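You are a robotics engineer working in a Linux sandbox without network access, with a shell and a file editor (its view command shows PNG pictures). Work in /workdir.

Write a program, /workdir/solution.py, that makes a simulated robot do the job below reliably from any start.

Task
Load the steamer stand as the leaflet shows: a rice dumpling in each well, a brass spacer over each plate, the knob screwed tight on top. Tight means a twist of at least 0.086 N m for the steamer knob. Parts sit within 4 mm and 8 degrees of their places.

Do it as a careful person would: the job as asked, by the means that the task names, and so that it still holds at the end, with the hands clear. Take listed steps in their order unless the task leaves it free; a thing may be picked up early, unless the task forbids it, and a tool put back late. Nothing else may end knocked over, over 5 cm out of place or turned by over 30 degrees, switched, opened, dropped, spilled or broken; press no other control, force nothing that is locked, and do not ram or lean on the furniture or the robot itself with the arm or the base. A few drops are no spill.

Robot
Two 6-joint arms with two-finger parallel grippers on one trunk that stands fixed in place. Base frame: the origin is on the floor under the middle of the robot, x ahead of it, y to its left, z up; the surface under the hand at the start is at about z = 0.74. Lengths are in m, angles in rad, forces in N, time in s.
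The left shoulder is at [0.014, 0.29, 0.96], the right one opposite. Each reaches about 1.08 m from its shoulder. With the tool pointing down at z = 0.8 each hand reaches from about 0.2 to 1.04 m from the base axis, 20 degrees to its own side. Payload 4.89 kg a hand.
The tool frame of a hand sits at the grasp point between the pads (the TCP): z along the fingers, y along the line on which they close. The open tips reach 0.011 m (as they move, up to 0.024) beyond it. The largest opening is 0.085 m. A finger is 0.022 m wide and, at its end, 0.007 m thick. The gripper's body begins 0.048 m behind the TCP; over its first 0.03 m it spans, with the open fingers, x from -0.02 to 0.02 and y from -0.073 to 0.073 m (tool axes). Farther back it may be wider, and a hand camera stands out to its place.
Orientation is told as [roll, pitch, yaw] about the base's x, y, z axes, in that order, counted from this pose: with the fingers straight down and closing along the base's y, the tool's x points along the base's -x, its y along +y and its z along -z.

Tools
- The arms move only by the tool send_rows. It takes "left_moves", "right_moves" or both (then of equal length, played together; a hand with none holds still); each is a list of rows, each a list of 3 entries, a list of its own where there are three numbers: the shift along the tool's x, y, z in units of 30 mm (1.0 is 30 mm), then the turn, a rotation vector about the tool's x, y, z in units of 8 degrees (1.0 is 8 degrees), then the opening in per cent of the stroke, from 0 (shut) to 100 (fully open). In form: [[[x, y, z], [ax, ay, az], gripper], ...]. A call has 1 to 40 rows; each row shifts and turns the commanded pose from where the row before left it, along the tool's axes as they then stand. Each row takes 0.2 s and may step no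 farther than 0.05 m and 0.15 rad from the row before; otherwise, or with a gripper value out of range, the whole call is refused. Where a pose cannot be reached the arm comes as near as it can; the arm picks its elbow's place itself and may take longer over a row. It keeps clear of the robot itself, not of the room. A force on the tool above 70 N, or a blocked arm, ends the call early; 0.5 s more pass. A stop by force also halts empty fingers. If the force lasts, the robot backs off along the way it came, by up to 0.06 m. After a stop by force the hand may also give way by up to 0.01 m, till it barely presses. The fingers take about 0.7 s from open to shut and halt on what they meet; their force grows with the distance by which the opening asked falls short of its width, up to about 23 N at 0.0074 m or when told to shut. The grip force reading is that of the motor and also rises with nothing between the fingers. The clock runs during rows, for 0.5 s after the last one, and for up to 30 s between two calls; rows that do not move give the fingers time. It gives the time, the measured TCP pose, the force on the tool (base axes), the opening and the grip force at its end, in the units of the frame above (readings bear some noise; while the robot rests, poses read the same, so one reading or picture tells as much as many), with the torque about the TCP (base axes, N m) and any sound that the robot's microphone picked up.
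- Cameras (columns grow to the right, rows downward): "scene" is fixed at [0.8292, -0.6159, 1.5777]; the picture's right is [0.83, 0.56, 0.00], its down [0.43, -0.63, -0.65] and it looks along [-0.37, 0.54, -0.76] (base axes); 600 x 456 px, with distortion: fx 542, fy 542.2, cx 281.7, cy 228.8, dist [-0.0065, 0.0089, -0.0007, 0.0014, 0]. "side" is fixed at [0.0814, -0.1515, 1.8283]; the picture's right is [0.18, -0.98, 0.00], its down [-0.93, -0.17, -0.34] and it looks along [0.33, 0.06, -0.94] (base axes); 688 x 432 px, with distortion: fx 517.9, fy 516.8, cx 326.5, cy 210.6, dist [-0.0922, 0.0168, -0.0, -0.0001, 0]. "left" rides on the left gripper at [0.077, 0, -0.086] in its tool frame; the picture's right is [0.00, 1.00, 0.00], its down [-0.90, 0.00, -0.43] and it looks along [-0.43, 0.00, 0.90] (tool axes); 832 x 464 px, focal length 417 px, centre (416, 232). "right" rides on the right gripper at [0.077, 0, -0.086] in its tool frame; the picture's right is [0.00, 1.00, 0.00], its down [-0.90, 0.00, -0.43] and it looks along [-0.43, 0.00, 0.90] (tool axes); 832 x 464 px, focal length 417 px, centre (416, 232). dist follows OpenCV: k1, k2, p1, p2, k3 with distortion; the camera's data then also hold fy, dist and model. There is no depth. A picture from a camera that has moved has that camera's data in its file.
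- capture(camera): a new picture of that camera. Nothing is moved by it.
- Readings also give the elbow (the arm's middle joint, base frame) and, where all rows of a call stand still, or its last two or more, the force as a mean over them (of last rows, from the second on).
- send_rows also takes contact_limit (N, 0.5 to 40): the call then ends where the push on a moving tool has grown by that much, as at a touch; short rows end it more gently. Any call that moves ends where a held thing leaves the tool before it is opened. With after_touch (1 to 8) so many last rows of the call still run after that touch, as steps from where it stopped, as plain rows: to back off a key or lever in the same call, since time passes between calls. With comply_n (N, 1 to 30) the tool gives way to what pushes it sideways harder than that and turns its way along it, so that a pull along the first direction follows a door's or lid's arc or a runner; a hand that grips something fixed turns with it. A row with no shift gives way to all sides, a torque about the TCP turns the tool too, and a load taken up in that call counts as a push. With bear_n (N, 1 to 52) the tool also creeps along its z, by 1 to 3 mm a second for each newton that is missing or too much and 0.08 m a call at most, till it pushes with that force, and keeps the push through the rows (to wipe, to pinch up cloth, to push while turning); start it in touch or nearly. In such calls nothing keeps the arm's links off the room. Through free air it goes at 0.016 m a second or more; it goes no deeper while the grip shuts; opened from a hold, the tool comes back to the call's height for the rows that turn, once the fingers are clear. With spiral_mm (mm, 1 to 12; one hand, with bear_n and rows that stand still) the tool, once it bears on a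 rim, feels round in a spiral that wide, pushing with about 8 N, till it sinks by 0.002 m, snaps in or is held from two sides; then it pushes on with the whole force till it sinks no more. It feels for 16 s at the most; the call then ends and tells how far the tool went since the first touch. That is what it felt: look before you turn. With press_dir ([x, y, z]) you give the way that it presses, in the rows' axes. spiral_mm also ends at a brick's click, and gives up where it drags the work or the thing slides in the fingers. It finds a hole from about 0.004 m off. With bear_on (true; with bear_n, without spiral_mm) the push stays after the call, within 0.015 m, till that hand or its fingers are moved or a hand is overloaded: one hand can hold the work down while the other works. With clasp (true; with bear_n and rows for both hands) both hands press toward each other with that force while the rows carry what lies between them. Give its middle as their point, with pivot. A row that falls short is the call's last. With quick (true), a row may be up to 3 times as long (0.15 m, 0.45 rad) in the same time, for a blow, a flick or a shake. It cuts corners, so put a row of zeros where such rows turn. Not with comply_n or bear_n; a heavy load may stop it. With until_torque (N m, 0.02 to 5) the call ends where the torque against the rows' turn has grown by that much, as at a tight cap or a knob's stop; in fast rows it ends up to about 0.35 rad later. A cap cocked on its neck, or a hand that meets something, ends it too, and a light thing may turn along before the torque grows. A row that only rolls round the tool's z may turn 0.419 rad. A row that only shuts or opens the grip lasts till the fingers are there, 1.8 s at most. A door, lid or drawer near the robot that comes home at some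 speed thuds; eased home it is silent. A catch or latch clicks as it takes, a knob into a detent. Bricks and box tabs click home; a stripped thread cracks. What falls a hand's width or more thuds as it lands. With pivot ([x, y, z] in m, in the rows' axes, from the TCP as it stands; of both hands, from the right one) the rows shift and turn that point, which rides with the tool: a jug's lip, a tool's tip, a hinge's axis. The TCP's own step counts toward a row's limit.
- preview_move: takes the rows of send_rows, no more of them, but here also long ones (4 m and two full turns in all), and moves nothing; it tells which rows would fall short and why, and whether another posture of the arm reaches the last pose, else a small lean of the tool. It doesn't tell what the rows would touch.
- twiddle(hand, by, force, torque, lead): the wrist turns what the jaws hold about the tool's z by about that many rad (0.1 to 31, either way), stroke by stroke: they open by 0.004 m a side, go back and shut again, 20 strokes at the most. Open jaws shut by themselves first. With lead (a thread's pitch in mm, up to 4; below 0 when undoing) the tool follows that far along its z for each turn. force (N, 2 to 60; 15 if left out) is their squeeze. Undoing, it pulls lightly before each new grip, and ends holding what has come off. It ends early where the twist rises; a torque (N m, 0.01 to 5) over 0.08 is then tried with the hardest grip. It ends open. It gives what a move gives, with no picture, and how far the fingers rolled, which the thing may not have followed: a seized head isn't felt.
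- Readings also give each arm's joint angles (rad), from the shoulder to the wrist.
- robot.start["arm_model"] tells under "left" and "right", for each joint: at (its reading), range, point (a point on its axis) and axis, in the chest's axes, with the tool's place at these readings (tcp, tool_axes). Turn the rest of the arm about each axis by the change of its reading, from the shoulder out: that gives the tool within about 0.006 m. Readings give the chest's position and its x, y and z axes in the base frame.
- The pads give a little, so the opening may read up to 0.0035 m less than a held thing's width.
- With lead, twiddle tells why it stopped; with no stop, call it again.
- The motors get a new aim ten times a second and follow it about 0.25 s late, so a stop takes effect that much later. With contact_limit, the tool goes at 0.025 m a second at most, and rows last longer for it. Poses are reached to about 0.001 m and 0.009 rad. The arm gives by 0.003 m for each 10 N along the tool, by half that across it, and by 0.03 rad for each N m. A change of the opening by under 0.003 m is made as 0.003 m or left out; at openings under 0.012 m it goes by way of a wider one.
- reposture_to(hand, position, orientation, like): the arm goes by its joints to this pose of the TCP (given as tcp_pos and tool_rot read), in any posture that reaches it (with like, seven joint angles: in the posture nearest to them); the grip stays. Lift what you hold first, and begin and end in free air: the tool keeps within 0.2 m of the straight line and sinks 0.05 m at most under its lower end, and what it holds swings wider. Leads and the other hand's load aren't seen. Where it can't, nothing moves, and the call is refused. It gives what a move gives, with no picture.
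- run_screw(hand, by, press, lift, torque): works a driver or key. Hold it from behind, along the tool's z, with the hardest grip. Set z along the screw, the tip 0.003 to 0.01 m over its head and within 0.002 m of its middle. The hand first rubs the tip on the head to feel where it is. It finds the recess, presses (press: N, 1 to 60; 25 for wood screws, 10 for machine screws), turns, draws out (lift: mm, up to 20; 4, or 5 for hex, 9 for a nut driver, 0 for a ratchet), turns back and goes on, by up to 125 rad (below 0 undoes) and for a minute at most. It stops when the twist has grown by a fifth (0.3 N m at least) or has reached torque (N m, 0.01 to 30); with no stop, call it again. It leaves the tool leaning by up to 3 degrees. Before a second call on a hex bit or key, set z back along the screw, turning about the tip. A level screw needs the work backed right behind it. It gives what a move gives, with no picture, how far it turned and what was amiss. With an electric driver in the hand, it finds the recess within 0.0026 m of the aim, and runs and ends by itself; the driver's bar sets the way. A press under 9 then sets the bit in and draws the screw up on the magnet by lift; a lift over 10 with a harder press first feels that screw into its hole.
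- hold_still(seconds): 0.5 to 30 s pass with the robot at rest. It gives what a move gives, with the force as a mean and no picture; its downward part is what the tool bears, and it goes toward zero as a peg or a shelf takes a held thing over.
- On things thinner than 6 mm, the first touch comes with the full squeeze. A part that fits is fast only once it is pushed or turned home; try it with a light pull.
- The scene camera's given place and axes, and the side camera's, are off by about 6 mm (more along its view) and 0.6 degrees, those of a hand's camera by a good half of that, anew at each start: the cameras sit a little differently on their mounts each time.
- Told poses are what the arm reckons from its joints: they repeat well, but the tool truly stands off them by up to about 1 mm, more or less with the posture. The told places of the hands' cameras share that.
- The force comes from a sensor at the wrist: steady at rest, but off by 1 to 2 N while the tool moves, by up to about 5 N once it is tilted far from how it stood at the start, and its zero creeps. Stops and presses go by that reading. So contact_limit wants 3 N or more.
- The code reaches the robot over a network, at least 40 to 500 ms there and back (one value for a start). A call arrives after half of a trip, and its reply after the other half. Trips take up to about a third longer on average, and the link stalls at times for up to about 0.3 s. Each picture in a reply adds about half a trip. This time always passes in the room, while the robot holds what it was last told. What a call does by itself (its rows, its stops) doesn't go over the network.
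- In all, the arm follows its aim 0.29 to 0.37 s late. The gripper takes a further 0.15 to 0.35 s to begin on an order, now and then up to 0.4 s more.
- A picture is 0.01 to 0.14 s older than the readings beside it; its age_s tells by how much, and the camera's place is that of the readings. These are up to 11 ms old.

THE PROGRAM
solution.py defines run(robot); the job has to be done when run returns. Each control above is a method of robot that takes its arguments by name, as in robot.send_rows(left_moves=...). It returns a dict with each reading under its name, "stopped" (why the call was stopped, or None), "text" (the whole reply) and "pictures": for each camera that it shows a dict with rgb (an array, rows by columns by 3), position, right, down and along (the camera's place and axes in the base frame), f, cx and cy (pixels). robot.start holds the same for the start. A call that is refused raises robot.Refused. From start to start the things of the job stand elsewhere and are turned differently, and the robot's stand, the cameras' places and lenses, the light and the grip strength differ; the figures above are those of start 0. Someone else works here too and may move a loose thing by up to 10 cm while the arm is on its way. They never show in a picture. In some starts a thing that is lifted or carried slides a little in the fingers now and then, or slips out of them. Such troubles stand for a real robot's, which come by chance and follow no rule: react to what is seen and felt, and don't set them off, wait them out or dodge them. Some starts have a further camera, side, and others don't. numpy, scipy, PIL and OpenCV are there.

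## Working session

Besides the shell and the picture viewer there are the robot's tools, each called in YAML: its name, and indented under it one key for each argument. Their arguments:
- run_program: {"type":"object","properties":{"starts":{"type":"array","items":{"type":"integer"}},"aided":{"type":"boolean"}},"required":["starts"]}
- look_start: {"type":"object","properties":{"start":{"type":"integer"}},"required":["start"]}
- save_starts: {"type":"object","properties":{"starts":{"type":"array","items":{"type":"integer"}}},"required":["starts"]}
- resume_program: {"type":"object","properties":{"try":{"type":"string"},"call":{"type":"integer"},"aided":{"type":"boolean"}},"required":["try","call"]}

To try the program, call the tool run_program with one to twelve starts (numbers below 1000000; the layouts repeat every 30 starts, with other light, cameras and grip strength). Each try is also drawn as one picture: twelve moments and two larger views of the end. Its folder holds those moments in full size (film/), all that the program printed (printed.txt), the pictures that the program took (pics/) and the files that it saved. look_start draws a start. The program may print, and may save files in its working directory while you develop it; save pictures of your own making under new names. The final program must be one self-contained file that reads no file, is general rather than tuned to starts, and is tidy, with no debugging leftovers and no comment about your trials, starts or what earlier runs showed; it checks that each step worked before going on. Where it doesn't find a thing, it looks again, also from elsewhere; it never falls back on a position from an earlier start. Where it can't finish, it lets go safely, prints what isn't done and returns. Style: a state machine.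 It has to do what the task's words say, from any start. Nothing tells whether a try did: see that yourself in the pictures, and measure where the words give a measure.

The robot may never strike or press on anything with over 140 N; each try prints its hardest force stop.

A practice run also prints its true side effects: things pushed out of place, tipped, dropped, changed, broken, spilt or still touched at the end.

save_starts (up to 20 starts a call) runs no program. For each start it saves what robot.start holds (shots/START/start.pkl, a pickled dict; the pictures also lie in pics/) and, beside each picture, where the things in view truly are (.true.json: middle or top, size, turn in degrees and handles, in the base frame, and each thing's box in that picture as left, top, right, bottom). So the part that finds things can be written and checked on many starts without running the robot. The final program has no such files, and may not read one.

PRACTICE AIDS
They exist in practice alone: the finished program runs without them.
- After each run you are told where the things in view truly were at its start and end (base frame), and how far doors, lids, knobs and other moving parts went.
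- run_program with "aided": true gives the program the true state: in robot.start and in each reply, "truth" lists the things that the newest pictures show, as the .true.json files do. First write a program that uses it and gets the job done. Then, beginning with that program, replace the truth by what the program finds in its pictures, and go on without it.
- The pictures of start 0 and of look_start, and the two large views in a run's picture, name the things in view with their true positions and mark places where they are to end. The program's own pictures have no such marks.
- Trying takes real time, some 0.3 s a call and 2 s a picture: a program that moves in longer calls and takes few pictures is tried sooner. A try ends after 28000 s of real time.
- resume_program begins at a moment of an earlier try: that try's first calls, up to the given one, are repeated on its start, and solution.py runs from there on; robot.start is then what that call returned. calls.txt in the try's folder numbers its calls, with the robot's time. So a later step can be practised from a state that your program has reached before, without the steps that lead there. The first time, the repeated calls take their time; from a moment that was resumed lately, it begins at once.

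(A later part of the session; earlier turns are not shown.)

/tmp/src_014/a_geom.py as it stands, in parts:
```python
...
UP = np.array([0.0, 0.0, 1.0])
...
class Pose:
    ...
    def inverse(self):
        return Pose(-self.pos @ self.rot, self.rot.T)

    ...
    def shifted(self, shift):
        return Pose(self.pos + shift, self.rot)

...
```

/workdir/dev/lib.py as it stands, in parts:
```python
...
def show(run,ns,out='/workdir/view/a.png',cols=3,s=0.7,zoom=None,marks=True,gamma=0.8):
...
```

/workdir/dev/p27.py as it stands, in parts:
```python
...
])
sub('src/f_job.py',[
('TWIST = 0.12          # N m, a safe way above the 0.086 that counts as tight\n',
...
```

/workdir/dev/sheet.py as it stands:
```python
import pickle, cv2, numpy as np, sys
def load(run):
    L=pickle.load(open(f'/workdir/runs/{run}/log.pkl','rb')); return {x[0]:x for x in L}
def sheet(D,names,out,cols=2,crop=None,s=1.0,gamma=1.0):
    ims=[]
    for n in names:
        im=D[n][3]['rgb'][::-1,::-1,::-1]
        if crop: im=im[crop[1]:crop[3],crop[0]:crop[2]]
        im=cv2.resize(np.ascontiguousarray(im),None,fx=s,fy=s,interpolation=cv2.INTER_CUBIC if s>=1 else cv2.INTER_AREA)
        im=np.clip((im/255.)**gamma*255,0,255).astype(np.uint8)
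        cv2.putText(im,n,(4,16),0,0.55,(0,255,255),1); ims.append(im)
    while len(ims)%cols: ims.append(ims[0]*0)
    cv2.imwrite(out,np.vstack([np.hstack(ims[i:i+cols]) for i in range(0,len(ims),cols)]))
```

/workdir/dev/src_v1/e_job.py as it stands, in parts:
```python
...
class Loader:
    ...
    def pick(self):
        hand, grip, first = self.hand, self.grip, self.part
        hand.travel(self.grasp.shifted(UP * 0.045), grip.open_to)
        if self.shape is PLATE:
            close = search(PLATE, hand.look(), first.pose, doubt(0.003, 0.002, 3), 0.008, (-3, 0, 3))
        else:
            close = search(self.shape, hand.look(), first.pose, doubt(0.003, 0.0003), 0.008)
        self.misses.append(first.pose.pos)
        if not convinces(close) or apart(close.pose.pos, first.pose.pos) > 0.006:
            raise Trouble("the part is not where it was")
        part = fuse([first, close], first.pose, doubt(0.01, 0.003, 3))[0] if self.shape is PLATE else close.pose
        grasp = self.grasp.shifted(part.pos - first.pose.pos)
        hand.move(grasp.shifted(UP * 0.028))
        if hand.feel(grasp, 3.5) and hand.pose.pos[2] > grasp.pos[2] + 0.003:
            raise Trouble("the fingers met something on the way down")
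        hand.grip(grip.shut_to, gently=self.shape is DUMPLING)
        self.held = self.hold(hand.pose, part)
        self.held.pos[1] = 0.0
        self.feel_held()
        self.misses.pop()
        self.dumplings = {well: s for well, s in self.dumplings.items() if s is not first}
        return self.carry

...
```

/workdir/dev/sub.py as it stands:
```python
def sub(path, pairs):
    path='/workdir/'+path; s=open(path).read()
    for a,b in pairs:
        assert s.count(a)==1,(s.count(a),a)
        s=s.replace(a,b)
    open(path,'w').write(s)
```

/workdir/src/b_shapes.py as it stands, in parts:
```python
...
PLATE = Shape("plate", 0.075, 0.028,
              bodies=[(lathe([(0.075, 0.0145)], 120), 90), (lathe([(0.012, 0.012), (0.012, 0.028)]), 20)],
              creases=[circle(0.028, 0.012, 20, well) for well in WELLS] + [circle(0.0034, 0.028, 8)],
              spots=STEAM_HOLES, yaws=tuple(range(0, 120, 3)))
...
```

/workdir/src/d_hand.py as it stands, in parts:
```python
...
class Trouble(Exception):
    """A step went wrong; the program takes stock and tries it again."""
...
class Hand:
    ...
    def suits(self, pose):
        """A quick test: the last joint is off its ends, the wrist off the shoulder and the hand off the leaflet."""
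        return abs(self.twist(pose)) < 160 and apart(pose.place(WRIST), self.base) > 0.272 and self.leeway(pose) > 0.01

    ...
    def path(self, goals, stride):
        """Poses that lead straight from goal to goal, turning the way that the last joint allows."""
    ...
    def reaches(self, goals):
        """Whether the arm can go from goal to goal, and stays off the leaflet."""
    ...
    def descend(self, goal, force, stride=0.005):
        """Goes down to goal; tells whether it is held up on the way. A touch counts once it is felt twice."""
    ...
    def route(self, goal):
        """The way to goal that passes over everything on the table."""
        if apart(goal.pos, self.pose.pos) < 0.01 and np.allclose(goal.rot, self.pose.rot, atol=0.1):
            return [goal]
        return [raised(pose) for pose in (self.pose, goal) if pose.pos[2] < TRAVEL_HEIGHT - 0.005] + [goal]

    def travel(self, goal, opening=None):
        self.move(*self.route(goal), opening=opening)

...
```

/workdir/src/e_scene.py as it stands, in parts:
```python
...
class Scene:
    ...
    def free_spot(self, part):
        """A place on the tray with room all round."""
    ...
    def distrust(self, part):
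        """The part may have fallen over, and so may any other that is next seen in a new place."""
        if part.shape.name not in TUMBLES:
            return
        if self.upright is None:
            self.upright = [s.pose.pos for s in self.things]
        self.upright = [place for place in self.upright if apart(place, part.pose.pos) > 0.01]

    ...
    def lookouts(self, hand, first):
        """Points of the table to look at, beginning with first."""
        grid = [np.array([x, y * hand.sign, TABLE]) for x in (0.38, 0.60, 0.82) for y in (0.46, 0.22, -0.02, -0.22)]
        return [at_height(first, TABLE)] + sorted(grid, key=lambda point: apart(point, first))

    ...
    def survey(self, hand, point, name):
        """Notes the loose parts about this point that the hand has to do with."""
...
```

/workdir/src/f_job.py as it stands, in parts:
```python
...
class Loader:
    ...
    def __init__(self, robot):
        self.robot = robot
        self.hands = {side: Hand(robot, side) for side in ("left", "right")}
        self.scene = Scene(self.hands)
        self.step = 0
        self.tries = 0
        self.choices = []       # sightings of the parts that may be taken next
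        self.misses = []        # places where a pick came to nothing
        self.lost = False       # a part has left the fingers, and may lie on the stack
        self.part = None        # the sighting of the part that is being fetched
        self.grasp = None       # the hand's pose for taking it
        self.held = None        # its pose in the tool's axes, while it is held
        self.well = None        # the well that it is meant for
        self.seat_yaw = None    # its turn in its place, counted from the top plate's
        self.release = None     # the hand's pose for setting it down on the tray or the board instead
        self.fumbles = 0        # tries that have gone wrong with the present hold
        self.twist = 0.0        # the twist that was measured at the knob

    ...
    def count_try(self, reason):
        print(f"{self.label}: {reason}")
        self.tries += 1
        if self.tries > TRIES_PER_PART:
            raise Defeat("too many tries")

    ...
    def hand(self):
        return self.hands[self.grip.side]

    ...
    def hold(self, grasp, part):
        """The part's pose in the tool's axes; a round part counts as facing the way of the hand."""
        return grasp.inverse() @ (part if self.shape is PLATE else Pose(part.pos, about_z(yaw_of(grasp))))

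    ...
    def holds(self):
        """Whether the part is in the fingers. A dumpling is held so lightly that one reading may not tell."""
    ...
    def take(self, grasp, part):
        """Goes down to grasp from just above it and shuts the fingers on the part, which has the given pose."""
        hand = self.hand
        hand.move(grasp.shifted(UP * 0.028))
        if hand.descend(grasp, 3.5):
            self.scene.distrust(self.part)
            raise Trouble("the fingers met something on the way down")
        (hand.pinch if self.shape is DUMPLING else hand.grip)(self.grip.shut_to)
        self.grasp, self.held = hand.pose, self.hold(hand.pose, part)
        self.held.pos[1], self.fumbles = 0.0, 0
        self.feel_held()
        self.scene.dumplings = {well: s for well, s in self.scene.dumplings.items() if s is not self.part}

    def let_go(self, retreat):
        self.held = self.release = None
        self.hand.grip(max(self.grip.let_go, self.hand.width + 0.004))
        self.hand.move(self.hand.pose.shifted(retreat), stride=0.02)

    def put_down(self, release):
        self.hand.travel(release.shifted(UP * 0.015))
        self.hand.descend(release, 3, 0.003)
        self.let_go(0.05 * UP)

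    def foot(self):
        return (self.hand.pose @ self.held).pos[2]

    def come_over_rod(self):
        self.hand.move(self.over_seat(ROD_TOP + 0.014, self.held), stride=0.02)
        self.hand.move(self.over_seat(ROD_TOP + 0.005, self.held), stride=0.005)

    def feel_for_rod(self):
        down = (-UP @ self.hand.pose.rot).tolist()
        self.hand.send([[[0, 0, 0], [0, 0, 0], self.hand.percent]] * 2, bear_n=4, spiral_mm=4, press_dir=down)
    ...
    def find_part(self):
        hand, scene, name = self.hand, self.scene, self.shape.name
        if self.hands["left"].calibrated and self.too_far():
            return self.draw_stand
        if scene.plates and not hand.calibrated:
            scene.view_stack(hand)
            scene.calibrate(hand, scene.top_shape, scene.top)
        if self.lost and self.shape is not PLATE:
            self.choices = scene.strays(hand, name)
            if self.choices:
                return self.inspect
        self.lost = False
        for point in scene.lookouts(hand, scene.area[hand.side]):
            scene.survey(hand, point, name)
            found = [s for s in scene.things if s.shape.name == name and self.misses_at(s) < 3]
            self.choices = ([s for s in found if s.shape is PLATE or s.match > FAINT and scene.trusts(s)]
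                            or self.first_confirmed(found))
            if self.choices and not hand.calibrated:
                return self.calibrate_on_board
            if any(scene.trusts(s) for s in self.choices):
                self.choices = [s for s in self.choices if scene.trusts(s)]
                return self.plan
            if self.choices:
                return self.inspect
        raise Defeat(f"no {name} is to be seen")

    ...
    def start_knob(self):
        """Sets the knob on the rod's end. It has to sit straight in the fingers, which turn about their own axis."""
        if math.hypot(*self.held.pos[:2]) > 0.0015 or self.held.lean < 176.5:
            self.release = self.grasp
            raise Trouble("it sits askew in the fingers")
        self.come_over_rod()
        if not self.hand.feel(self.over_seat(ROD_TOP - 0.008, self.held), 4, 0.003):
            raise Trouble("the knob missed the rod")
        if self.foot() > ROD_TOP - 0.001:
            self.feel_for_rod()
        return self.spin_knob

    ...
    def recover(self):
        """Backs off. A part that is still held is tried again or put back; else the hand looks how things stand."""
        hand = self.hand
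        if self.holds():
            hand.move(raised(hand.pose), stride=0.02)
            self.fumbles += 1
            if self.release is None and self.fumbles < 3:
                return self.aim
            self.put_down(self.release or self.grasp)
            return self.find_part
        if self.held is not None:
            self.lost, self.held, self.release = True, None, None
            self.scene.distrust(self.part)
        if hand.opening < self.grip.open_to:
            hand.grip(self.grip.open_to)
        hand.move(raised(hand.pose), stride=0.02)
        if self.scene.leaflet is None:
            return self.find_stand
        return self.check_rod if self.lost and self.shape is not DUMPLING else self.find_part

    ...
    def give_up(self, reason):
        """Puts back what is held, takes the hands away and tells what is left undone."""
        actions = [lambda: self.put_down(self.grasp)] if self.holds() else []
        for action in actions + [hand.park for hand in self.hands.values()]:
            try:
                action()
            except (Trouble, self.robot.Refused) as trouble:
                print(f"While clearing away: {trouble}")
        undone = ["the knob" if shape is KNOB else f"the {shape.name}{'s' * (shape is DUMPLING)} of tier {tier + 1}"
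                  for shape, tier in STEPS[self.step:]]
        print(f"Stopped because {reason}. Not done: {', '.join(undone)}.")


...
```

```bash
cd /workdir; sed -n 150,200p runs/030_start10/log.txt; cat dev/debug.py; cat dev/lib.py; cat dev/build.sh
```

```text
    #96 look right yaw=0
      detect dumpling 0.56@0.525,-0.077 0.55@0.574,-0.087
      detect spacer 
      detect knob 
    #98 t=1087.1 r [ 381.1 -457.5 1048.6] w=85.2 g=0.0 Fz=0.8 
    #99 look right yaw=-0
      detect dumpling 0.67@0.169,-0.305 0.58@0.205,-0.318 0.56@0.311,-0.262
      detect spacer 
      detect knob 
    #101 t=1091.6 r [ 602.8 -458.4 1049.1] w=85.2 g=0.1 Fz=2.1 
    #102 look right yaw=0
      detect dumpling 0.55@0.574,-0.102
      detect spacer 
      detect knob 
    #104 t=1096.9 r [ 744.4 -240.7 1041.2] w=85.2 g=0.0 Fz=0.8 
    #105 look right yaw=15
      detect dumpling 0.67@0.612,0.083
      detect spacer 
      detect knob 
    #107 t=1103.6 r [ 384.1  221.9 1052.2] w=85.2 g=0.0 Fz=1.6 
    #108 look right yaw=-0
      detect dumpling 0.61@0.192,0.168 0.58@0.189,0.202 0.56@0.225,0.077
      detect spacer 
      detect knob 0.58@0.225,0.145
confirm [knob] t=1103.6 call=108 cpu=41
    #110 t=1108.8 r [216.7 141.1 960.7] w=85.2 g=0.2 Fz=0.6 
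    #111 look right yaw=50
      fit knob m=0.24 sh=1.00 sp=0 p=[223.7 154.4 739.9] lean=0.0  no
    #113 t=1112.1 r [215.7 151.1 961. ] w=85.2 g=0.1 Fz=1.0 
    #114 look right yaw=-40
      fit knob m=0.27 sh=1.00 sp=0 p=[222.8 137.5 739.9] lean=0.0  no
    preview: right hand would fall short: row 7 (row 7: joint 3 at its end (1 is at the shoulder); short by 0.042 m and 0.07 rad; no clear posture reaches the last
    preview: right hand would fall short: row 7, 8 (row 7: joint 3 at its end (1 is at the shoulder); short by 0.027 m and 0.105 rad; no clear posture reaches the 
    #118 t=1115.5 r [ 549.4  161.7 1039.9] w=85.2 g=0.1 Fz=0.7 
    #119 look right yaw=50
      detect dumpling 0.53@0.634,0.554 0.53@0.603,0.533
      detect spacer 
      detect knob 
    #121 t=1120.0 r [ 686.9  -55.3 1011.6] w=85.2 g=0.1 Fz=-0.1 
    #122 look right yaw=30
      detect dumpling 
      detect spacer 
      detect knob 0.52@0.589,0.143
confirm [knob] t=1120.0 call=122 cpu=46
    #124 t=1123.8 r [583.7 138.6 960.5] w=85.2 g=0.0 Fz=0.2 
    #125 look right yaw=50
      fit knob m=0.35 sh=1.00 sp=0 p=[588.9 151.9 740. ] lean=0.1  no
    #127 t=1127.1 r [582.6 149.7 960.4] w=85.2 g=0.0 Fz=0.3 
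    #128 look right yaw=-40
      fit knob m=0.29 sh=1.00 sp=0 p=[585.6 152.6 740. ] lean=0.1  no
    #130 t=1131.6 r [ 821.1 -459.8 1044.7] w=85.2 g=0.1 Fz=1.9 


# ======== dev only ========
import pickle, time, json, traceback
np.set_printoptions(precision=1, suppress=True, linewidth=200)
_LOG = open('log.txt', 'w'); _ST = {'n': 0, 'truth': [], 't': 0, 'pics': []}
def log(*a): print(*a, file=_LOG, flush=True)
class _Robot:
    def __init__(s, r): s._r = r; s.start = r.start; s.Refused = r.Refused
    def __getattr__(s, name):
        f = getattr(s._r, name)
        def call(**kw):
            r = f(**kw); _ST['n'] += 1
            if r.get('truth'): _ST['truth'] = r['truth']
            _ST['t'] = r.get('time_s', _ST['t'])
            if name == 'hold_still': log(f"    #{_ST['n']} still g={r['right_gripper_force']} T={r['right_torque'][2]} {r.get('heard') or ''}")
            elif name == 'preview_move':
                if 'fall short' in r['text']: log('    preview:', r['text'][:150])
            elif name != 'capture':
                sd = 'left' if 'left_moves' in kw or kw.get('hand') == 'left' else 'right'
                extra = {k: v for k, v in r.items() if not k.startswith(('left_', 'right_', 'chest')) and 'joints allow' not in k and not k.startswith(('head pan', 'stopped in')) and k not in ('text', 'pictures', 'truth', 'time_s') and v is not None}
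                opts = {k: v for k, v in kw.items() if not k.endswith('_moves') and k != 'press_dir'}
                log(f"    #{_ST['n']} t={_ST['t']} {sd[0]} {np.array(r[sd+'_tcp_pos'])*1000} w={r[sd+'_gripper_width']*1000:.1f} g={r[sd+'_gripper_force']} Fz={r[sd+'_force'][2]}" + (f" T={r[sd+'_torque'][2]}" if 'bear_on' in kw else ''), *[f'{k}={v}' for k, v in opts.items()], str(extra).replace('; the commanded pose is now the measured one', '').replace('the force on the tool changed by as much as was asked', 'TOUCH') if extra else '')
            return r
        return call
def _near(shape, pose):
    name = {'plate': 'steamer plate', 'dumpling': 'rice dumpling', 'spacer': 'brass spacer', 'stand': 'steamer stand'}.get(shape.name, 'knob')
    c = pose.place(UP * shape.height / 2)
    T = [t for t in _ST['truth'] if name in t['name']]
    if not T: return ''
    t = min(T, key=lambda t: np.linalg.norm(t['centre'] - c))
    return f"err={(c - t['centre']) * 1000} tilt={t['tilt']}" + (f" dyaw={wrap(pose.yaw - t['yaw'] - 90, 120):.1f}" if shape.name == 'plate' else '')
def _desc(s): return f"{s.shape.name} m={s.match:.2f} sh={s.shown:.2f} sp={s.spots} p={s.pose.pos*1000} lean={s.pose.lean:.1f} {_near(s.shape, s.pose)}"
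_look0 = Hand.look
def _look(self, *a, **k):
    v = _look0(self, *a, **k); v.tag = _ST['n']
    log(f"    #{_ST['n']} look {self.side} yaw={bearing(self.pose.rot[:,1])-90:.0f}")
    _ST['pics'].append(dict(n=_ST['n'], side=self.side, mount=self.mount, width=self.width, cal=self.calibrated, fits=[], state=_ST.get('state')))
    return v
Hand.look = _look
_best0, _detect0 = best_fit, detect
def best_fit(shape, view, *a, **k):
    s = _best0(shape, view, *a, **k)
    if not _ST.get('quiet'):
        log('      fit', _desc(s), 'OK' if convinces(s) else 'no'); _rec(s)
    return s
def _rec(s):
    key = [k for k, v in globals().items() if v is s.shape] or [f'PLATES_ON_ROD[{PLATES_ON_ROD.index(s.shape)}]' if s.shape in PLATES_ON_ROD else f'TUMBLES["{s.shape.name}"].shape']
    _ST['pics'][-1]['fits'].append((key[0], s.pose.pos, s.pose.rot, s.match))
def detect(shape, view, *a, **k):
    _ST['quiet'] = True; F = _detect0(shape, view, *a, **k); _ST['quiet'] = False
    log('      detect', shape.name, ' '.join(f'{s.match:.2f}@{s.pose.pos[0]:.3f},{s.pose.pos[1]:.3f}' for s in F))
    for s in F: _rec(s)
    return F
def _wrap_state(name):
    C = Loader if hasattr(Loader, name) else Scene; f = getattr(C, name)
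    def g(me, *a, **k):
        self = _ST['L']; sc = self.scene
        _ST['state'] = f'{name} {self.label}'; log(f"{name} [{self.label}] t={_ST['t']} call={_ST['n']} cpu={time.process_time():.0f}")
        try: r = f(me, *a, **k)
        except Exception as e: log('  !!', type(e).__name__, e); raise
        if name == 'plan' and self.grasp is not None: log(f"      grasp p={self.grasp.pos*1000} yaw={bearing(self.grasp.rot[:,1])-90:.0f} twist={self.hand.twist(self.grasp):.0f} well={self.well} seat_yaw={wrap(sc.top.yaw+self.seat_yaw):.0f} gap={1000*clearance(self.grasp,self.grip.open_to,self.grip.width,sc.obstacles(self.part)):.1f}")
        if name == 'survey_leaflet': log('      leaflet', (sc.leaflet[176] - sc.top.pos) * 1000)
        if name == 'calibrate': log('      mount', a[0].mount * 1000)
        if name == 'check_wells' and sc.dumplings: log('      wells', {w: (s.pose.pos - sc.top.place(WELLS[w])) * 1000 for w, s in sc.dumplings.items()}, 'last', self.well, f'{wrap(sc.top.yaw + self.seat_yaw):.0f}')
        return r
    g.__name__ = name; setattr(C, name, g)
for _n in _STATES: _wrap_state(_n) if hasattr(Loader, _n) or hasattr(Scene, _n) else None
_held0, _top0 = Loader.sight_held, Scene.note_top
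def _held(self, view):
    before = self.held; _held0(self, view); d = (self.hand.pose @ self.held).step_from(self.hand.pose @ before)
    log(f"      held {self.held.pos*1000} moved {d[:3]*1000} {np.degrees(d[3:])} {_near(self.shape, self.hand.pose @ self.held)}")
def _top(self, hand, S):
    _top0(self, hand, S); log(f"      top {self.top.pos*1000} yaw={self.top.yaw:.1f} {_near(self.top_shape, self.top)}")
Loader.sight_held, Scene.note_top = _held, _top
_att0, _fallen0 = attitude, detect_fallen
def attitude(tumble, views, point):
    _ST['quiet'] = True; pose, m = _att0(tumble, views, point); _ST['quiet'] = False
    log(f"      attitude m={m:.2f} lean={pose.lean:.0f} az={bearing(pose.rot[:,2]):.0f} at {tumble.middle(pose)*1000} {_near(tumble.shape, pose)}")
    for P in _ST['pics'][-len(views):]: P['fits'].append((f'TUMBLES["{tumble.shape.name}"].shape', pose.pos, pose.rot, m)); P['point'] = point
    return pose, m
def detect_fallen(tumble, view, z):
    F = _fallen0(tumble, view, z)
    log('      fallen', tumble.shape.name, ' '.join(f'{s.match:.2f}@{middle_of(s)[0]:.3f},{middle_of(s)[1]:.3f}' for s in distinct(F))); return F
def _hook(L): pass
def _judge(robot, L):
    T = []
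    for cam in ('scene', 'side'):
        try: T += [t for t in robot.capture(camera=cam).get('truth') or [] if not any(np.allclose(t['centre'], u['centre'], atol=2e-3) and t['name'] == u['name'] for u in T)]
        except Exception: pass
    of = lambda n: sorted([t for t in T if t['name'] == n], key=lambda t: t['centre'][2])
    P = of('steamer plate')
    if not P: return
    c = np.array(P[0]['centre']); wells = [Pose(np.array(p['centre']) - 0.014 * UP, about_z(p['yaw'] + 90)).place(WELLS) for p in P]
    log('JUDGE plates', [(p['centre'][2], round(wrap(p['yaw'] - P[0]['yaw'] - 60 * k, 120)), p['tilt']) for k, p in enumerate(P)],
        'dumplings', [(round(1000 * np.linalg.norm(np.vstack(wells) + 0.0175 * UP - d['centre'], axis=1).min(), 1), d['tilt']) for d in of('rice dumpling')],
        'spacers', [(s['centre'][2], round(1000 * apart(s['centre'], c), 1), s['tilt']) for s in of('brass spacer')])
def _resume(L, step, plates, top, yaw, left, right, back):
    sc = L.scene; L.step = step; sc.plates = plates; sc.top = Pose(np.array(top) / 1000, about_z(yaw))
    for h, m in ((L.hands['left'], left), (L.hands['right'], right)):
        if m: h.mount, h.calibrated = np.array(m) / 1000, True
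    sc.leaflet = Pose(at_height(sc.top.pos, TABLE) + (back, 0, 0)).place(SKINS['leaflet'])
    for h in L.hands.values(): h.keep_off = sc.leaflet
    sc.area = {side: sc.top.pos + (-0.02, 0.27 * hand.sign, 0) for side, hand in L.hands.items()}
    L.find_stand = L.find_part
def run(robot):
    if 'arm_model' not in robot.start:
        print('no arm_model'); robot.start['arm_model'] = {s: {'point': [[0.06, 0.42 * k, 0]]} for s, k in (('left', 1), ('right', -1))}
    L = _ST['L'] = Loader(_Robot(robot)); _hook(L)
    try: L.run(); _judge(robot, L)
    except Exception: log(traceback.format_exc()); print(traceback.format_exc()[-900:])
    finally: pickle.dump(_ST['pics'], open('fits.pkl', 'wb'))
import sys, pickle, glob, time, types
sys.path.insert(0,'/workdir/dev')
import numpy as np
np.set_printoptions(precision=2,suppress=True,linewidth=170)
_src=''.join(open(f).read() for f in sorted(glob.glob('/workdir/src/*.py')))
exec(compile(_src,'solution','exec'))
from sheet import load
def draw(view, items, crop=None, s=2, gamma=0.8, label=''):
    im=np.clip((view.rgb[:,:,::-1]/255.)**gamma*255,0,255).astype(np.uint8)
    im=im.copy(); edge=cv2.morphologyEx(view.clear,cv2.MORPH_GRADIENT,np.ones((2,2),np.uint8))>0; im[edge]=(255,128,0)
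    im=cv2.resize(im,None,fx=s,fy=s,interpolation=cv2.INTER_CUBIC)
    for shape,pose in items:
        _,px,_=view.edges_of(shape,pose)
        for u in px: cv2.circle(im,tuple(np.round(np.clip((u+.5)*s-.5,-9999,9999)).astype(int).tolist()),1,(0,0,255),-1)
        for u in view.project(pose.place(shape.spots)): cv2.circle(im,tuple(np.round(np.clip((u+.5)*s-.5,-9999,9999)).astype(int).tolist()),int(4*s),(0,255,0),1)
    if crop is not None:
        cx,cy,w,h=crop; im=cv2.getRectSubPix(im,(int(w*s),int(h*s)),(float(int(cx*s)),float(int(cy*s))))
    im=np.ascontiguousarray(im[::-1,::-1]); cv2.putText(im,label,(4,14),0,0.45,(0,255,255),1)
    return im
def tile(ims,out,cols):
    ims=list(ims)
    while len(ims)%cols: ims.append(ims[0]*0)
    cv2.imwrite(out,np.vstack([np.hstack(ims[i:i+cols]) for i in range(0,len(ims),cols)]))
def truths(rec,name): return [t for t in rec[4] if t['name']==name]
def tpose(t,h): return Pose(np.array(t['centre'])-UP*h/2, about_z(t['yaw']+90))
CAM=Pose(np.array([0.077,0,-0.0866]),Rotation.from_matrix(np.array([[0,1,0],[-0.903,0,-0.429],[-0.429,0,0.903]]).T).as_matrix())
MOUNTS=pickle.load(open('/workdir/dev/mounts.pkl','rb'))
def mview(rec,m,margin=4):
    v=View(rec[3],m); H=v.told@CAM.inverse()
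    if margin:
        v=v.without([H.place(p) for p in finger_parts(rec[2][rec[1]+'_gripper_width'])],margin)
    v.hand=H
    return v
import json, os
def run_dir(r): return glob.glob(f'/workdir/runs/{r}')[0]
def pic_of(run,n,side=None):
    F=[f for f in sorted(glob.glob(f'{run_dir(run)}/pics/*.png'),key=lambda f:int(os.path.basename(f).split('_')[0])) if not os.path.basename(f).startswith('000') and f.endswith(('left.png','right.png'))]
    N=sorted(fits_of(run)); f=F[len(F)-len(N)+N.index(n)]; j=json.load(open(f[:-4]+'.json'))
    j['rgb']=cv2.imread(f)[:,:,::-1]; return j
def fits_of(run): return {p['n']:p for p in pickle.load(open(run_dir(run)+'/fits.pkl','rb'))}
def view_of(run,n,margin=3):
    P=fits_of(run)[n]; v=View(pic_of(run,n,P['side']),P['mount']); H=v.told@CAMERA.inverse()
    if margin: v=v.without([H.place(p) for p in finger_parts(P['width'])],margin)
    v.hand=H; v.rec=P; v.items=[(eval(k),Pose(p,r)) for k,p,r,m in P['fits']]
    return v
def show(run,ns,out='/workdir/view/a.png',cols=3,s=0.7,zoom=None,marks=True,gamma=0.8):
    ims=[]
    for n in ns:
        r,n=(run,n) if isinstance(n,int) else n
        v=view_of(r,n); lab=f"{r} #{n} {v.rec['state']}"
        crop=(416,232,740,464) if not zoom else (*v.project(v.items[0][1].place(UP*.012)),zoom,zoom)
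        ims.append(draw(v,v.items if marks else [],crop,s,gamma,lab))
    tile(ims,out,cols)
#!/bin/bash
cd /workdir; cat src/*.py > solution.py
if [ "$1" != clean ]; then
echo "_STATES='find_stand find_part plan pick carry aim follow_stand thread set_dumpling start_knob spin_knob tighten unscrew check_wells check_rod recover finish calibrate seek_stack reposition turn_plate draw_stand survey_leaflet confirm inspect strays give_up'.split()" >> solution.py
cat dev/debug.py >> solution.py; [ -n "$1" ] && echo "$1" >> solution.py; fi
python3 -c "import ast;ast.parse(open('/workdir/solution.py').read())" && wc -l solution.py
```

```bash
cd /workdir; cat > /tmp/a.py <<'E'
exec(open('/workdir/dev/lib.py').read())
show('030_start10',[16,34,60,72,75,99],s=0.75,cols=3)
E
python3 /tmp/a.py
```

```text
(no output)
```

View /workdir/view/a.png

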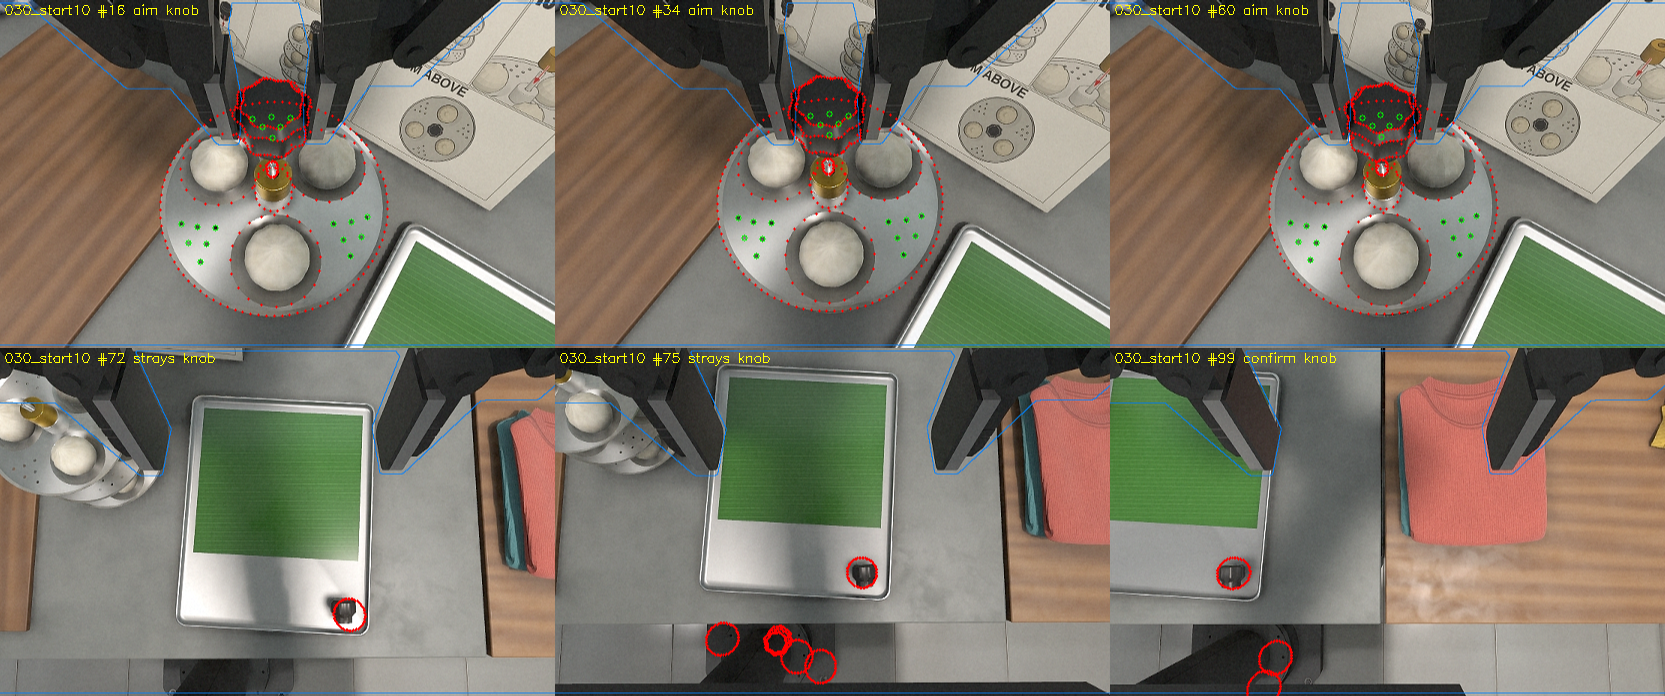

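```bash
cd /workdir; grep -h -A4 "^aim \[knob\]" runs/0[12]*/log.txt | grep held | cut -c1-90 | tail -22; cat > /tmp/e.py <<'E'
import sys; sys.path.insert(0,'/workdir/dev')
from sub import sub
sub('src/f_job.py',[
("""        self.held = None        # its pose in the tool's axes, while it is held
""","""        self.home = None        # where it stood
        self.held = None        # its pose in the tool's axes, while it is held
"""),
("""        self.grasp, self.held = hand.pose, self.hold(hand.pose, part)
        self.held.pos[1], self.fumbles = 0.0, 0
""","""        self.held = self.hold(hand.pose, part)
        self.held.pos[1], self.fumbles, self.home = 0.0, 0, hand.pose @ self.held
"""),
("""    def foot(self):
""","""    def put_back(self):
        \"\"\"Sets the held part down: a plate where it came from, any other on a free spot of the tray.\"\"\"
        release = self.release or self.home @ self.held.inverse()
        if self.shape is not PLATE and not self.release:
            moved = release.shifted(self.scene.free_spot(self.part) - self.home.pos)
            release = moved if self.hand.suits(moved) and self.hand.reaches(self.hand.route(moved)) else release
        self.scene.distrust(self.part)
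        self.put_down(release)

    def foot(self):
"""),
("""        for point in scene.lookouts(hand, scene.area[hand.side]):
            scene.survey(hand, point, name)
""","""        points = scene.lookouts(hand, scene.area[hand.side])
        for count, point in enumerate(2 * points):
            if count == len(points):    # the second time round, any part may have fallen over
                scene.upright = []
            scene.survey(hand, point, name)
"""),
("""        if math.hypot(*self.held.pos[:2]) > 0.0015 or self.held.lean < 176.5:
            self.release = self.grasp
            raise Trouble("it sits askew in the fingers")
""","""        if math.hypot(*self.held.pos[:2]) > 0.003 or self.held.lean < 176:
            self.count_try("it sits askew in the fingers")
            self.put_back()
            return self.find_part
"""),
("""            self.put_down(self.release or self.grasp)
""","""            self.put_back()
"""),
("""        actions = [lambda: self.put_down(self.grasp)] if self.holds() else []
""","""        actions = [self.put_back] if self.holds() else []
"""),
])
E
python3 /tmp/e.py; cat src/a_geom.py | sed -n 1,107p
```

```text
      held [ 0.2 -0.1 37. ] moved [-0.1 -0.2 -0.2] [-0.3  0.2 -0. ] 
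      held [ 0.1 -0.6 35.6] moved [-0.  -0.7  0.9] [ 0.1  0.3 -0. ] 
      held [ 1.  -0.2 38.2] moved [ 0.1 -0.2 -0.2] [-0.1  0.  -0. ] 
      held [-0.2 -0.1 37.5] moved [-0.1 -0.2  0.2] [-0.1  0.2  0. ] 
      held [ 1.7 -0.1 36.7] moved [-0.6 -0.5  0.1] [-0.2  0.4  0. ] 
      held [-0.3  0.7 37.7] moved [-0.3  0.6 -0.9] [ 0.2  0.5 -0. ] 
      held [ 1.3  0.1 35.2] moved [-0.5 -0.2  1.3] [-0.5  0.8 -0. ] 
      held [ 0.4 -0.2 37. ] moved [-0.2 -0.4  0.6] [-0.5  0.5 -0. ] 
"""Loads a steamer stand: three plates with a dumpling in each well, a spacer over each plate, the knob on top.

The left hand fetches the plates and the right hand everything else. Parts are found by fitting their
outlines to pictures of the hand cameras. Lengths are in metres; yaw and tilt are in degrees.
"""
import copy
import math
from dataclasses import dataclass, field, replace
from functools import cached_property

import cv2
import numpy as np
from scipy.spatial.transform import Rotation

TABLE = 0.740
UP = np.array([0.0, 0.0, 1.0])


# ---------------------------------------------------------------- geometry

def unit(v):
    return v / (np.linalg.norm(v, axis=-1, keepdims=True) + 1e-12)


def turn(vector):
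    return Rotation.from_rotvec(vector).as_matrix()


def turn_of(matrix):
    return Rotation.from_matrix(matrix).as_rotvec()


def about_z(yaw):
    return turn(UP * math.radians(yaw))


def about_y(tilt):
    return turn([0, math.radians(tilt), 0])


def heading(yaw):
    return about_z(yaw)[:, 0]


def bearing(v):
    return math.degrees(math.atan2(v[1], v[0]))


def wrap(angle, period=360.0):
    return (angle + period / 2) % period - period / 2


def apart(a, b):
    """Distance as seen from above."""
    return math.hypot(a[0] - b[0], a[1] - b[1])


def at_height(point, z):
    return np.array([point[0], point[1], z])


def skew(v):
    return np.cross(np.eye(3), v)


def swing(a, b):
    """The least rotation that takes the direction a to b."""
    axis = np.cross(a, b)
    return turn(unit(axis) * math.atan2(np.linalg.norm(axis), a @ b))


@dataclass
class Pose:
    pos: np.ndarray
    rot: np.ndarray = field(default_factory=lambda: np.eye(3))

    def __matmul__(self, other):
        return Pose(self.place(other.pos), self.rot @ other.rot)

    def inverse(self):
        return Pose(-self.pos @ self.rot, self.rot.T)

    def place(self, points):
        return points @ self.rot.T + self.pos

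    def local(self, points):
        return (points - self.pos) @ self.rot

    def shifted(self, shift):
        return Pose(self.pos + shift, self.rot)

    def stepped(self, step):
        """The pose after a shift (step[:3]) and a turn (step[3:]) in the base's axes."""
        return Pose(self.pos + step[:3], turn(step[3:]) @ self.rot)

    def step_from(self, other):
        return np.r_[self.pos - other.pos, turn_of(self.rot @ other.rot.T)]

    @property
    def yaw(self):
        return bearing(self.rot[:, 0])

    @property
    def lean(self):
        return math.degrees(math.acos(np.clip(self.rot[2, 2], -1, 1)))
```

```bash
cd /workdir; cat > /tmp/e.py <<'E'
import sys; sys.path.insert(0,'/workdir/dev')
from sub import sub
sub('src/f_job.py',[
("""    def put_down(self, release):
        self.hand.travel(release.shifted(UP * 0.015))
        self.hand.descend(release, 3, 0.003)
        self.let_go(0.05 * UP)

    def put_back(self):
        \"\"\"Sets the held part down: a plate where it came from, any other on a free spot of the tray.\"\"\"
        release = self.release or self.home @ self.held.inverse()
        if self.shape is not PLATE and not self.release:
            moved = release.shifted(self.scene.free_spot(self.part) - self.home.pos)
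            release = moved if self.hand.suits(moved) and self.hand.reaches(self.hand.route(moved)) else release
        self.scene.distrust(self.part)
        self.put_down(release)
""","""    def put_back(self):
        \"\"\"Sets the held part down: a plate where it came from, any other on a free spot of the tray.\"\"\"
        hand, release = self.hand, self.release or self.home @ self.held.inverse()
        if self.shape is not PLATE and not self.release:
            moved = release.shifted(self.scene.free_spot(self.part) - self.home.pos)
            release = moved if hand.suits(moved) and hand.reaches(hand.route(moved)) else release
        self.scene.distrust(self.part)
        hand.travel(release.shifted(UP * 0.015))
        hand.descend(release, 3, 0.003)
        self.let_go(0.05 * UP)
"""),
("""                self.put_down(release)
""","""                self.put_back()
"""),
])
E
python3 /tmp/e.py; grep -n "put_down" src/*.py; dev/build.sh "
def _hook(L):
    _resume(L, 9, 3, (513.5,44.5,844), -149, (-1.1,2.5,2.9,2.8,-0.6,4.8), (-2.6,0.4,-5.2,8.3,2.3,5.7), 0.15)
    GRIPS['knob'].back = 0.005
    pb = L.put_back
    def put_back():
        GRIPS['knob'].back = 0.0022; pb()
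    L.put_back = put_back
"
```

```text
1987 solution.py
```

resume_program:
  try: "026_start10"
  call: 443
  aided: true

```text
start 10: the program ran to its end; ended at 836 s after 69 calls; force stops 0; side effects: none; picture: runs/031_start10/film.png
truly, at the start (base frame, m): steamer stand middle [0.513, 0.045, 0.819], turned -167.0 degrees; steamer plate middle [0.362, 0.398, 0.762], turned -91.0 degrees; rice dumpling middle [0.378, -0.096, 0.761], turned 150.0 degrees; rice dumpling middle [0.403, -0.177, 0.761], turned 124.0 degrees; rice dumpling middle [0.398, -0.249, 0.761], turned 161.0 degrees; brass spacer middle [0.33, -0.088, 0.753], turned 87.0 degrees; steamer plate middle [0.36, 0.228, 0.762], turned -71.0 degrees; rice dumpling middle [0.46, -0.113, 0.761], turned 6.0 degrees; rice dumpling middle [0.472, -0.181, 0.761], turned 124.0 degrees; rice dumpling middle [0.467, -0.253, 0.761], turned 161.0 degrees; brass spacer middle [0.327, -0.142, 0.753], turned 87.0 degrees; steamer plate middle [0.523, 0.311, 0.762], turned -51.0 degrees; rice dumpling middle [0.529, -0.112, 0.761], turned -24.0 degrees; rice dumpling middle [0.541, -0.185, 0.761], turned 124.0 degrees; rice dumpling middle [0.563, -0.264, 0.762], turned 173.0 degrees; brass spacer middle [0.323, -0.196, 0.753], turned 87.0 degrees
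truly, at the end (base frame, m): steamer plate middle [0.517, 0.043, 0.858], turned 117.0 degrees; rice dumpling middle [0.519, 0.085, 0.864], turned -173.0 degrees; steamer plate middle [0.517, 0.044, 0.812], turned -63.0 degrees; rice dumpling middle [0.48, 0.024, 0.864], turned -171.0 degrees; steamer plate middle [0.517, 0.044, 0.766], turned -124.0 degrees; rice dumpling middle [0.479, 0.025, 0.772], turned -19.0 degrees; rice dumpling middle [0.553, 0.02, 0.864], turned 159.0 degrees; brass spacer middle [0.517, 0.043, 0.881], turned 145.0 degrees; steamer knob middle [0.517, 0.043, 0.904], turned -24.0 degrees; folded red t-shirt middle [0.462, -0.569, 0.771], turned -89.0 degrees; folded teal t-shirt middle [0.465, -0.565, 0.75], turned -91.0 degrees; blue napkin middle [0.643, 0.619, 0.754], its own corners [[0.664, 0.649, 0.741], [0.718, 0.597, 0.742], [0.69, 0.567, 0.749], [0.551, 0.701, 0.741]], 33% lying open; steamer plate board middle [0.443, 0.312, 0.744], turned -91.0 degrees
knob: it sits askew in the fingers
knob: done
The steamer stand is loaded; the knob was tightened with 0.17 N m.
```

```bash
cd /workdir; sed -n 18,200p runs/031_start10/log.txt | cut -c1-170 | grep -v "look\|detect" | head -90; dev/build.sh; cp solution.py dev/sol_032.py; cat dev/rep.py
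```

```text
carry [knob] t=587.9 call=13 cpu=3
    #14 t=589.9 r [ 323.3 -242.2  828.4] w=30.0 g=19.8 Fz=0.4 
    #15 t=593.4 r [509.6  42.3 962.4] w=30.0 g=19.7 Fz=0.4 
aim [knob] t=593.4 call=15 cpu=3
      fit knob m=0.78 sh=1.00 sp=0 p=[514.4  43.8 925.9] lean=0.6 err=[-0.7 -0.4  1.9] tilt=0 OK
      held [-4.8 -0.  36.6] moved [-0.2 -0.1  0.1] [ 0.2 -0.3 -0. ] err=[-0.5 -0.2  1.6] tilt=0
      fit plate m=0.83 sh=0.84 sp=12 p=[512.4  44.3 844.3] lean=0.5 err=[ 0.3 -0.7  0.3] tilt=0 dyaw=-0.2 OK
      top [512.4  44.3 844.2] yaw=-147.2 err=[ 0.3 -0.7  0.2] tilt=0 dyaw=-0.2
start_knob [knob] t=593.4 call=16 cpu=4
    #18 t=596.9 r [ 480.3 -214.9  795.8] w=30.0 g=19.5 Fz=1.6 
    #19 t=599.0 r [ 481.1 -214.   781.7] w=30.0 g=19.8 Fz=0.1 contact_limit=3 {'stopped': "stopped in row 6 (right hand): TOUCH; the commanded pose now lies on the row's 
    #20 t=600.2 r [ 481.2 -214.1  781.7] w=43.6 g=0.0 Fz=0.4 
    #21 t=601.5 r [ 481.2 -213.7  832.5] w=43.6 g=0.0 Fz=0.8 
find_part [knob] t=601.5 call=21 cpu=4
    #23 t=603.7 r [ 425.3 -177.2 1050.6] w=85.2 g=0.1 Fz=0.9 
      fallen knob 0.73@0.490,-0.216
confirm [knob] t=603.7 call=24 cpu=17
    #26 t=619.4 r [ 480.5 -219.9  960. ] w=85.2 g=0.1 Fz=1.7 
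      fit knob m=0.74 sh=1.00 sp=0 p=[ 486.9 -213.9  744.6] lean=0.3 err=[0.8 0.1 0.6] tilt=0 OK
inspect [knob] t=619.4 call=27 cpu=17
    #32 t=624.0 r [ 442.6 -169.7  834.1] w=85.2 g=0.0 Fz=0.4 
    #35 t=628.0 r [ 426.9 -228.1  831.9] w=85.2 g=0.1 Fz=1.2 
    #38 t=631.9 r [ 468.8 -271.8  833.3] w=85.2 g=0.0 Fz=1.9 
      attitude m=0.88 lean=1 az=-82 at [ 486.5 -214.1  761.3] 
plan [knob] t=631.9 call=39 cpu=18
      grasp p=[ 484.6 -214.3  781. ] yaw=10 twist=1 well=None seat_yaw=33 gap=30.0
pick [knob] t=631.9 call=41 cpu=19
    #42 t=637.6 r [ 484.8 -214.   825.3] w=46.0 g=0.0 Fz=0.5 
      fit knob m=0.71 sh=1.00 sp=0 p=[ 486.6 -214.1  744.5] lean=0.1 err=[ 0.6 -0.1  0.5] tilt=0 OK
    #44 t=638.6 r [ 483.4 -213.4  809.8] w=46.0 g=0.1 Fz=0.0 
    #45 t=640.5 r [ 483.4 -213.7  781.1] w=46.0 g=0.1 Fz=0.9 contact_limit=3.5 
    #46 t=642.5 r [ 483.4 -213.7  781.1] w=30.0 g=19.5 Fz=0.5 
carry [knob] t=642.5 call=46 cpu=19
    #47 t=644.1 r [ 483.  -213.9  828. ] w=30.0 g=19.8 Fz=-0.8 
    #48 t=647.2 r [511.8  43.9 961.2] w=30.0 g=19.6 Fz=0.2 
aim [knob] t=647.2 call=48 cpu=19
      fit knob m=0.78 sh=1.00 sp=0 p=[513.3  44.  925.6] lean=0.6 err=[-0.6 -0.9  1.6] tilt=0 OK
      held [-1.6 -0.1 36.4] moved [-0.5 -0.4  0.5] [-0.2  0.2  0. ] err=[-0.2 -0.7  1. ] tilt=0
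      fit plate m=0.88 sh=0.81 sp=12 p=[512.4  44.6 844.5] lean=0.4 err=[ 0.3 -0.4  0.5] tilt=0 dyaw=-0.3 OK
      top [512.4  44.6 844.4] yaw=-147.3 err=[ 0.3 -0.4  0.4] tilt=0 dyaw=-0.3
start_knob [knob] t=647.2 call=49 cpu=19
    #50 t=648.4 r [510.1  44.3 949.4] w=30.0 g=19.5 Fz=0.2 
    #51 t=649.4 r [510.2  43.2 939.5] w=30.0 g=19.7 Fz=0.8 
    #52 t=650.9 r [509.5  43.9 933.1] w=30.0 g=19.2 Fz=0.2 contact_limit=4 {'stopped': "stopped in row 4 (right hand): TOUCH; the commanded pose now lies on the row's lin
spin_knob [knob] t=650.9 call=52 cpu=19
    #53 t=691.1 r [516.1  44.2 932.7] w=44.4 g=0.1 Fz=0.4 hand=right by=10 force=15 torque=0.09 lead=1.0 {'fingers rolled': 10.001, 'strokes': 5}
    #54 t=732.5 r [516.   44.2 931.9] w=44.4 g=0.0 Fz=0.6 hand=right by=10 force=15 torque=0.09 lead=1.0 {'fingers rolled': 10.001, 'strokes': 5}
    #55 t=773.4 r [515.7  44.2 929.8] w=43.6 g=0.0 Fz=0.4 hand=right by=10 force=15 torque=0.09 lead=1.0 {'fingers rolled': 10.001, 'strokes': 4}
    #56 t=820.8 r [516.1  44.3 928.8] w=43.6 g=0.1 Fz=0.8 hand=right by=10 force=15 torque=0.09 lead=1.0 {'stopped': 'the twist at the wrist rose to the torque asked for'
tighten [knob] t=820.8 call=56 cpu=19
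    #57 still g=0.1 T=-0.02 
    #58 still g=0.1 T=-0.02 
    #59 still g=0.0 T=-0.02 
    #60 t=825.8 r [516.1  44.3 928.9] w=30.8 g=19.6 Fz=1.0 
    #61 t=827.5 r [516.1  44.4 928.9] w=30.8 g=19.6 Fz=11.3 T=-0.03 bear_n=12 bear_on=True 
    #62 t=828.6 r [516.1  44.4 928.8] w=30.8 g=20.1 Fz=11.5 T=0.09 bear_n=12 bear_on=True 
    #63 t=829.6 r [516.2  44.5 928.8] w=30.8 g=19.7 Fz=11.2 T=0.15 bear_n=12 bear_on=True 
    #64 t=830.9 r [516.   44.3 923.1] w=44.4 g=0.1 Fz=0.7 
    #65 t=832.1 r [516.   44.2 963. ] w=44.4 g=0.1 Fz=0.1 
check_rod [knob] t=832.1 call=65 cpu=19
      fit plate m=0.76 sh=0.94 sp=16 p=[517.   43.  844.3] lean=0.1 err=[-0.  -0.   0.3] tilt=0 dyaw=-0.1 OK
      top [517.   43.  844.2] yaw=-153.1 err=[-0.  -0.   0.2] tilt=0 dyaw=-0.1
      fit knob m=0.84 sh=1.00 sp=0 p=[516.1  42.5 892.2] lean=0.2 err=[-0.9 -0.6  2.2] tilt=0 OK
finish [knob] t=832.1 call=66 cpu=19
    #67 t=836.1 r [ 448.5 -559.6 1081.3] w=44.4 g=0.1 Fz=0.7 
JUDGE plates [(0.766, 0, 0), (0.812, 1, 0), (0.858, 1, 0)] dumplings [(np.float64(0.4), 0), (np.float64(0.6), 0), (np.float64(0.5), 0), (np.float64(0.9), 0), (np.float64(
1978 solution.py
import sys,re,glob
for r in sorted(glob.glob(f'/workdir/runs/{sys.argv[1]}*')):
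    try: L=open(r+'/log.txt').read().split('\n')
    except Exception: continue
    print('==',r.split('/')[-1], [l for l in L if re.match(r'\w+ \[',l)][-1])
    st=''
    for i,l in enumerate(L):
        if re.match(r'\w+ \[',l): st=re.sub(r' cpu.*','',l)
        if '!!' in l: print('  ',i+1,st,l.strip()[:110])
        elif l.startswith('JUDGE'): print('  ',l)
        elif 'spiral_mm' in l: print('  ',i+1,st,'SPIRAL')
        elif 'attitude' in l: print('  ',i+1,l.strip()[:120])
        elif re.match(r'follow_stand|reposition|draw_stand',l): print('  ',i+1,st)
        elif 'held [' in l:
            m=re.search(r'moved \[([^\]]*)\] \[([^\]]*)\]',l); d=[abs(float(x)) for x in m[1].split()]; a=[abs(float(x)) for x in m[2].split()]
            if max(d)>2.5 or max(a)>4: print('  ',i+1,st,l.strip()[:130])
```

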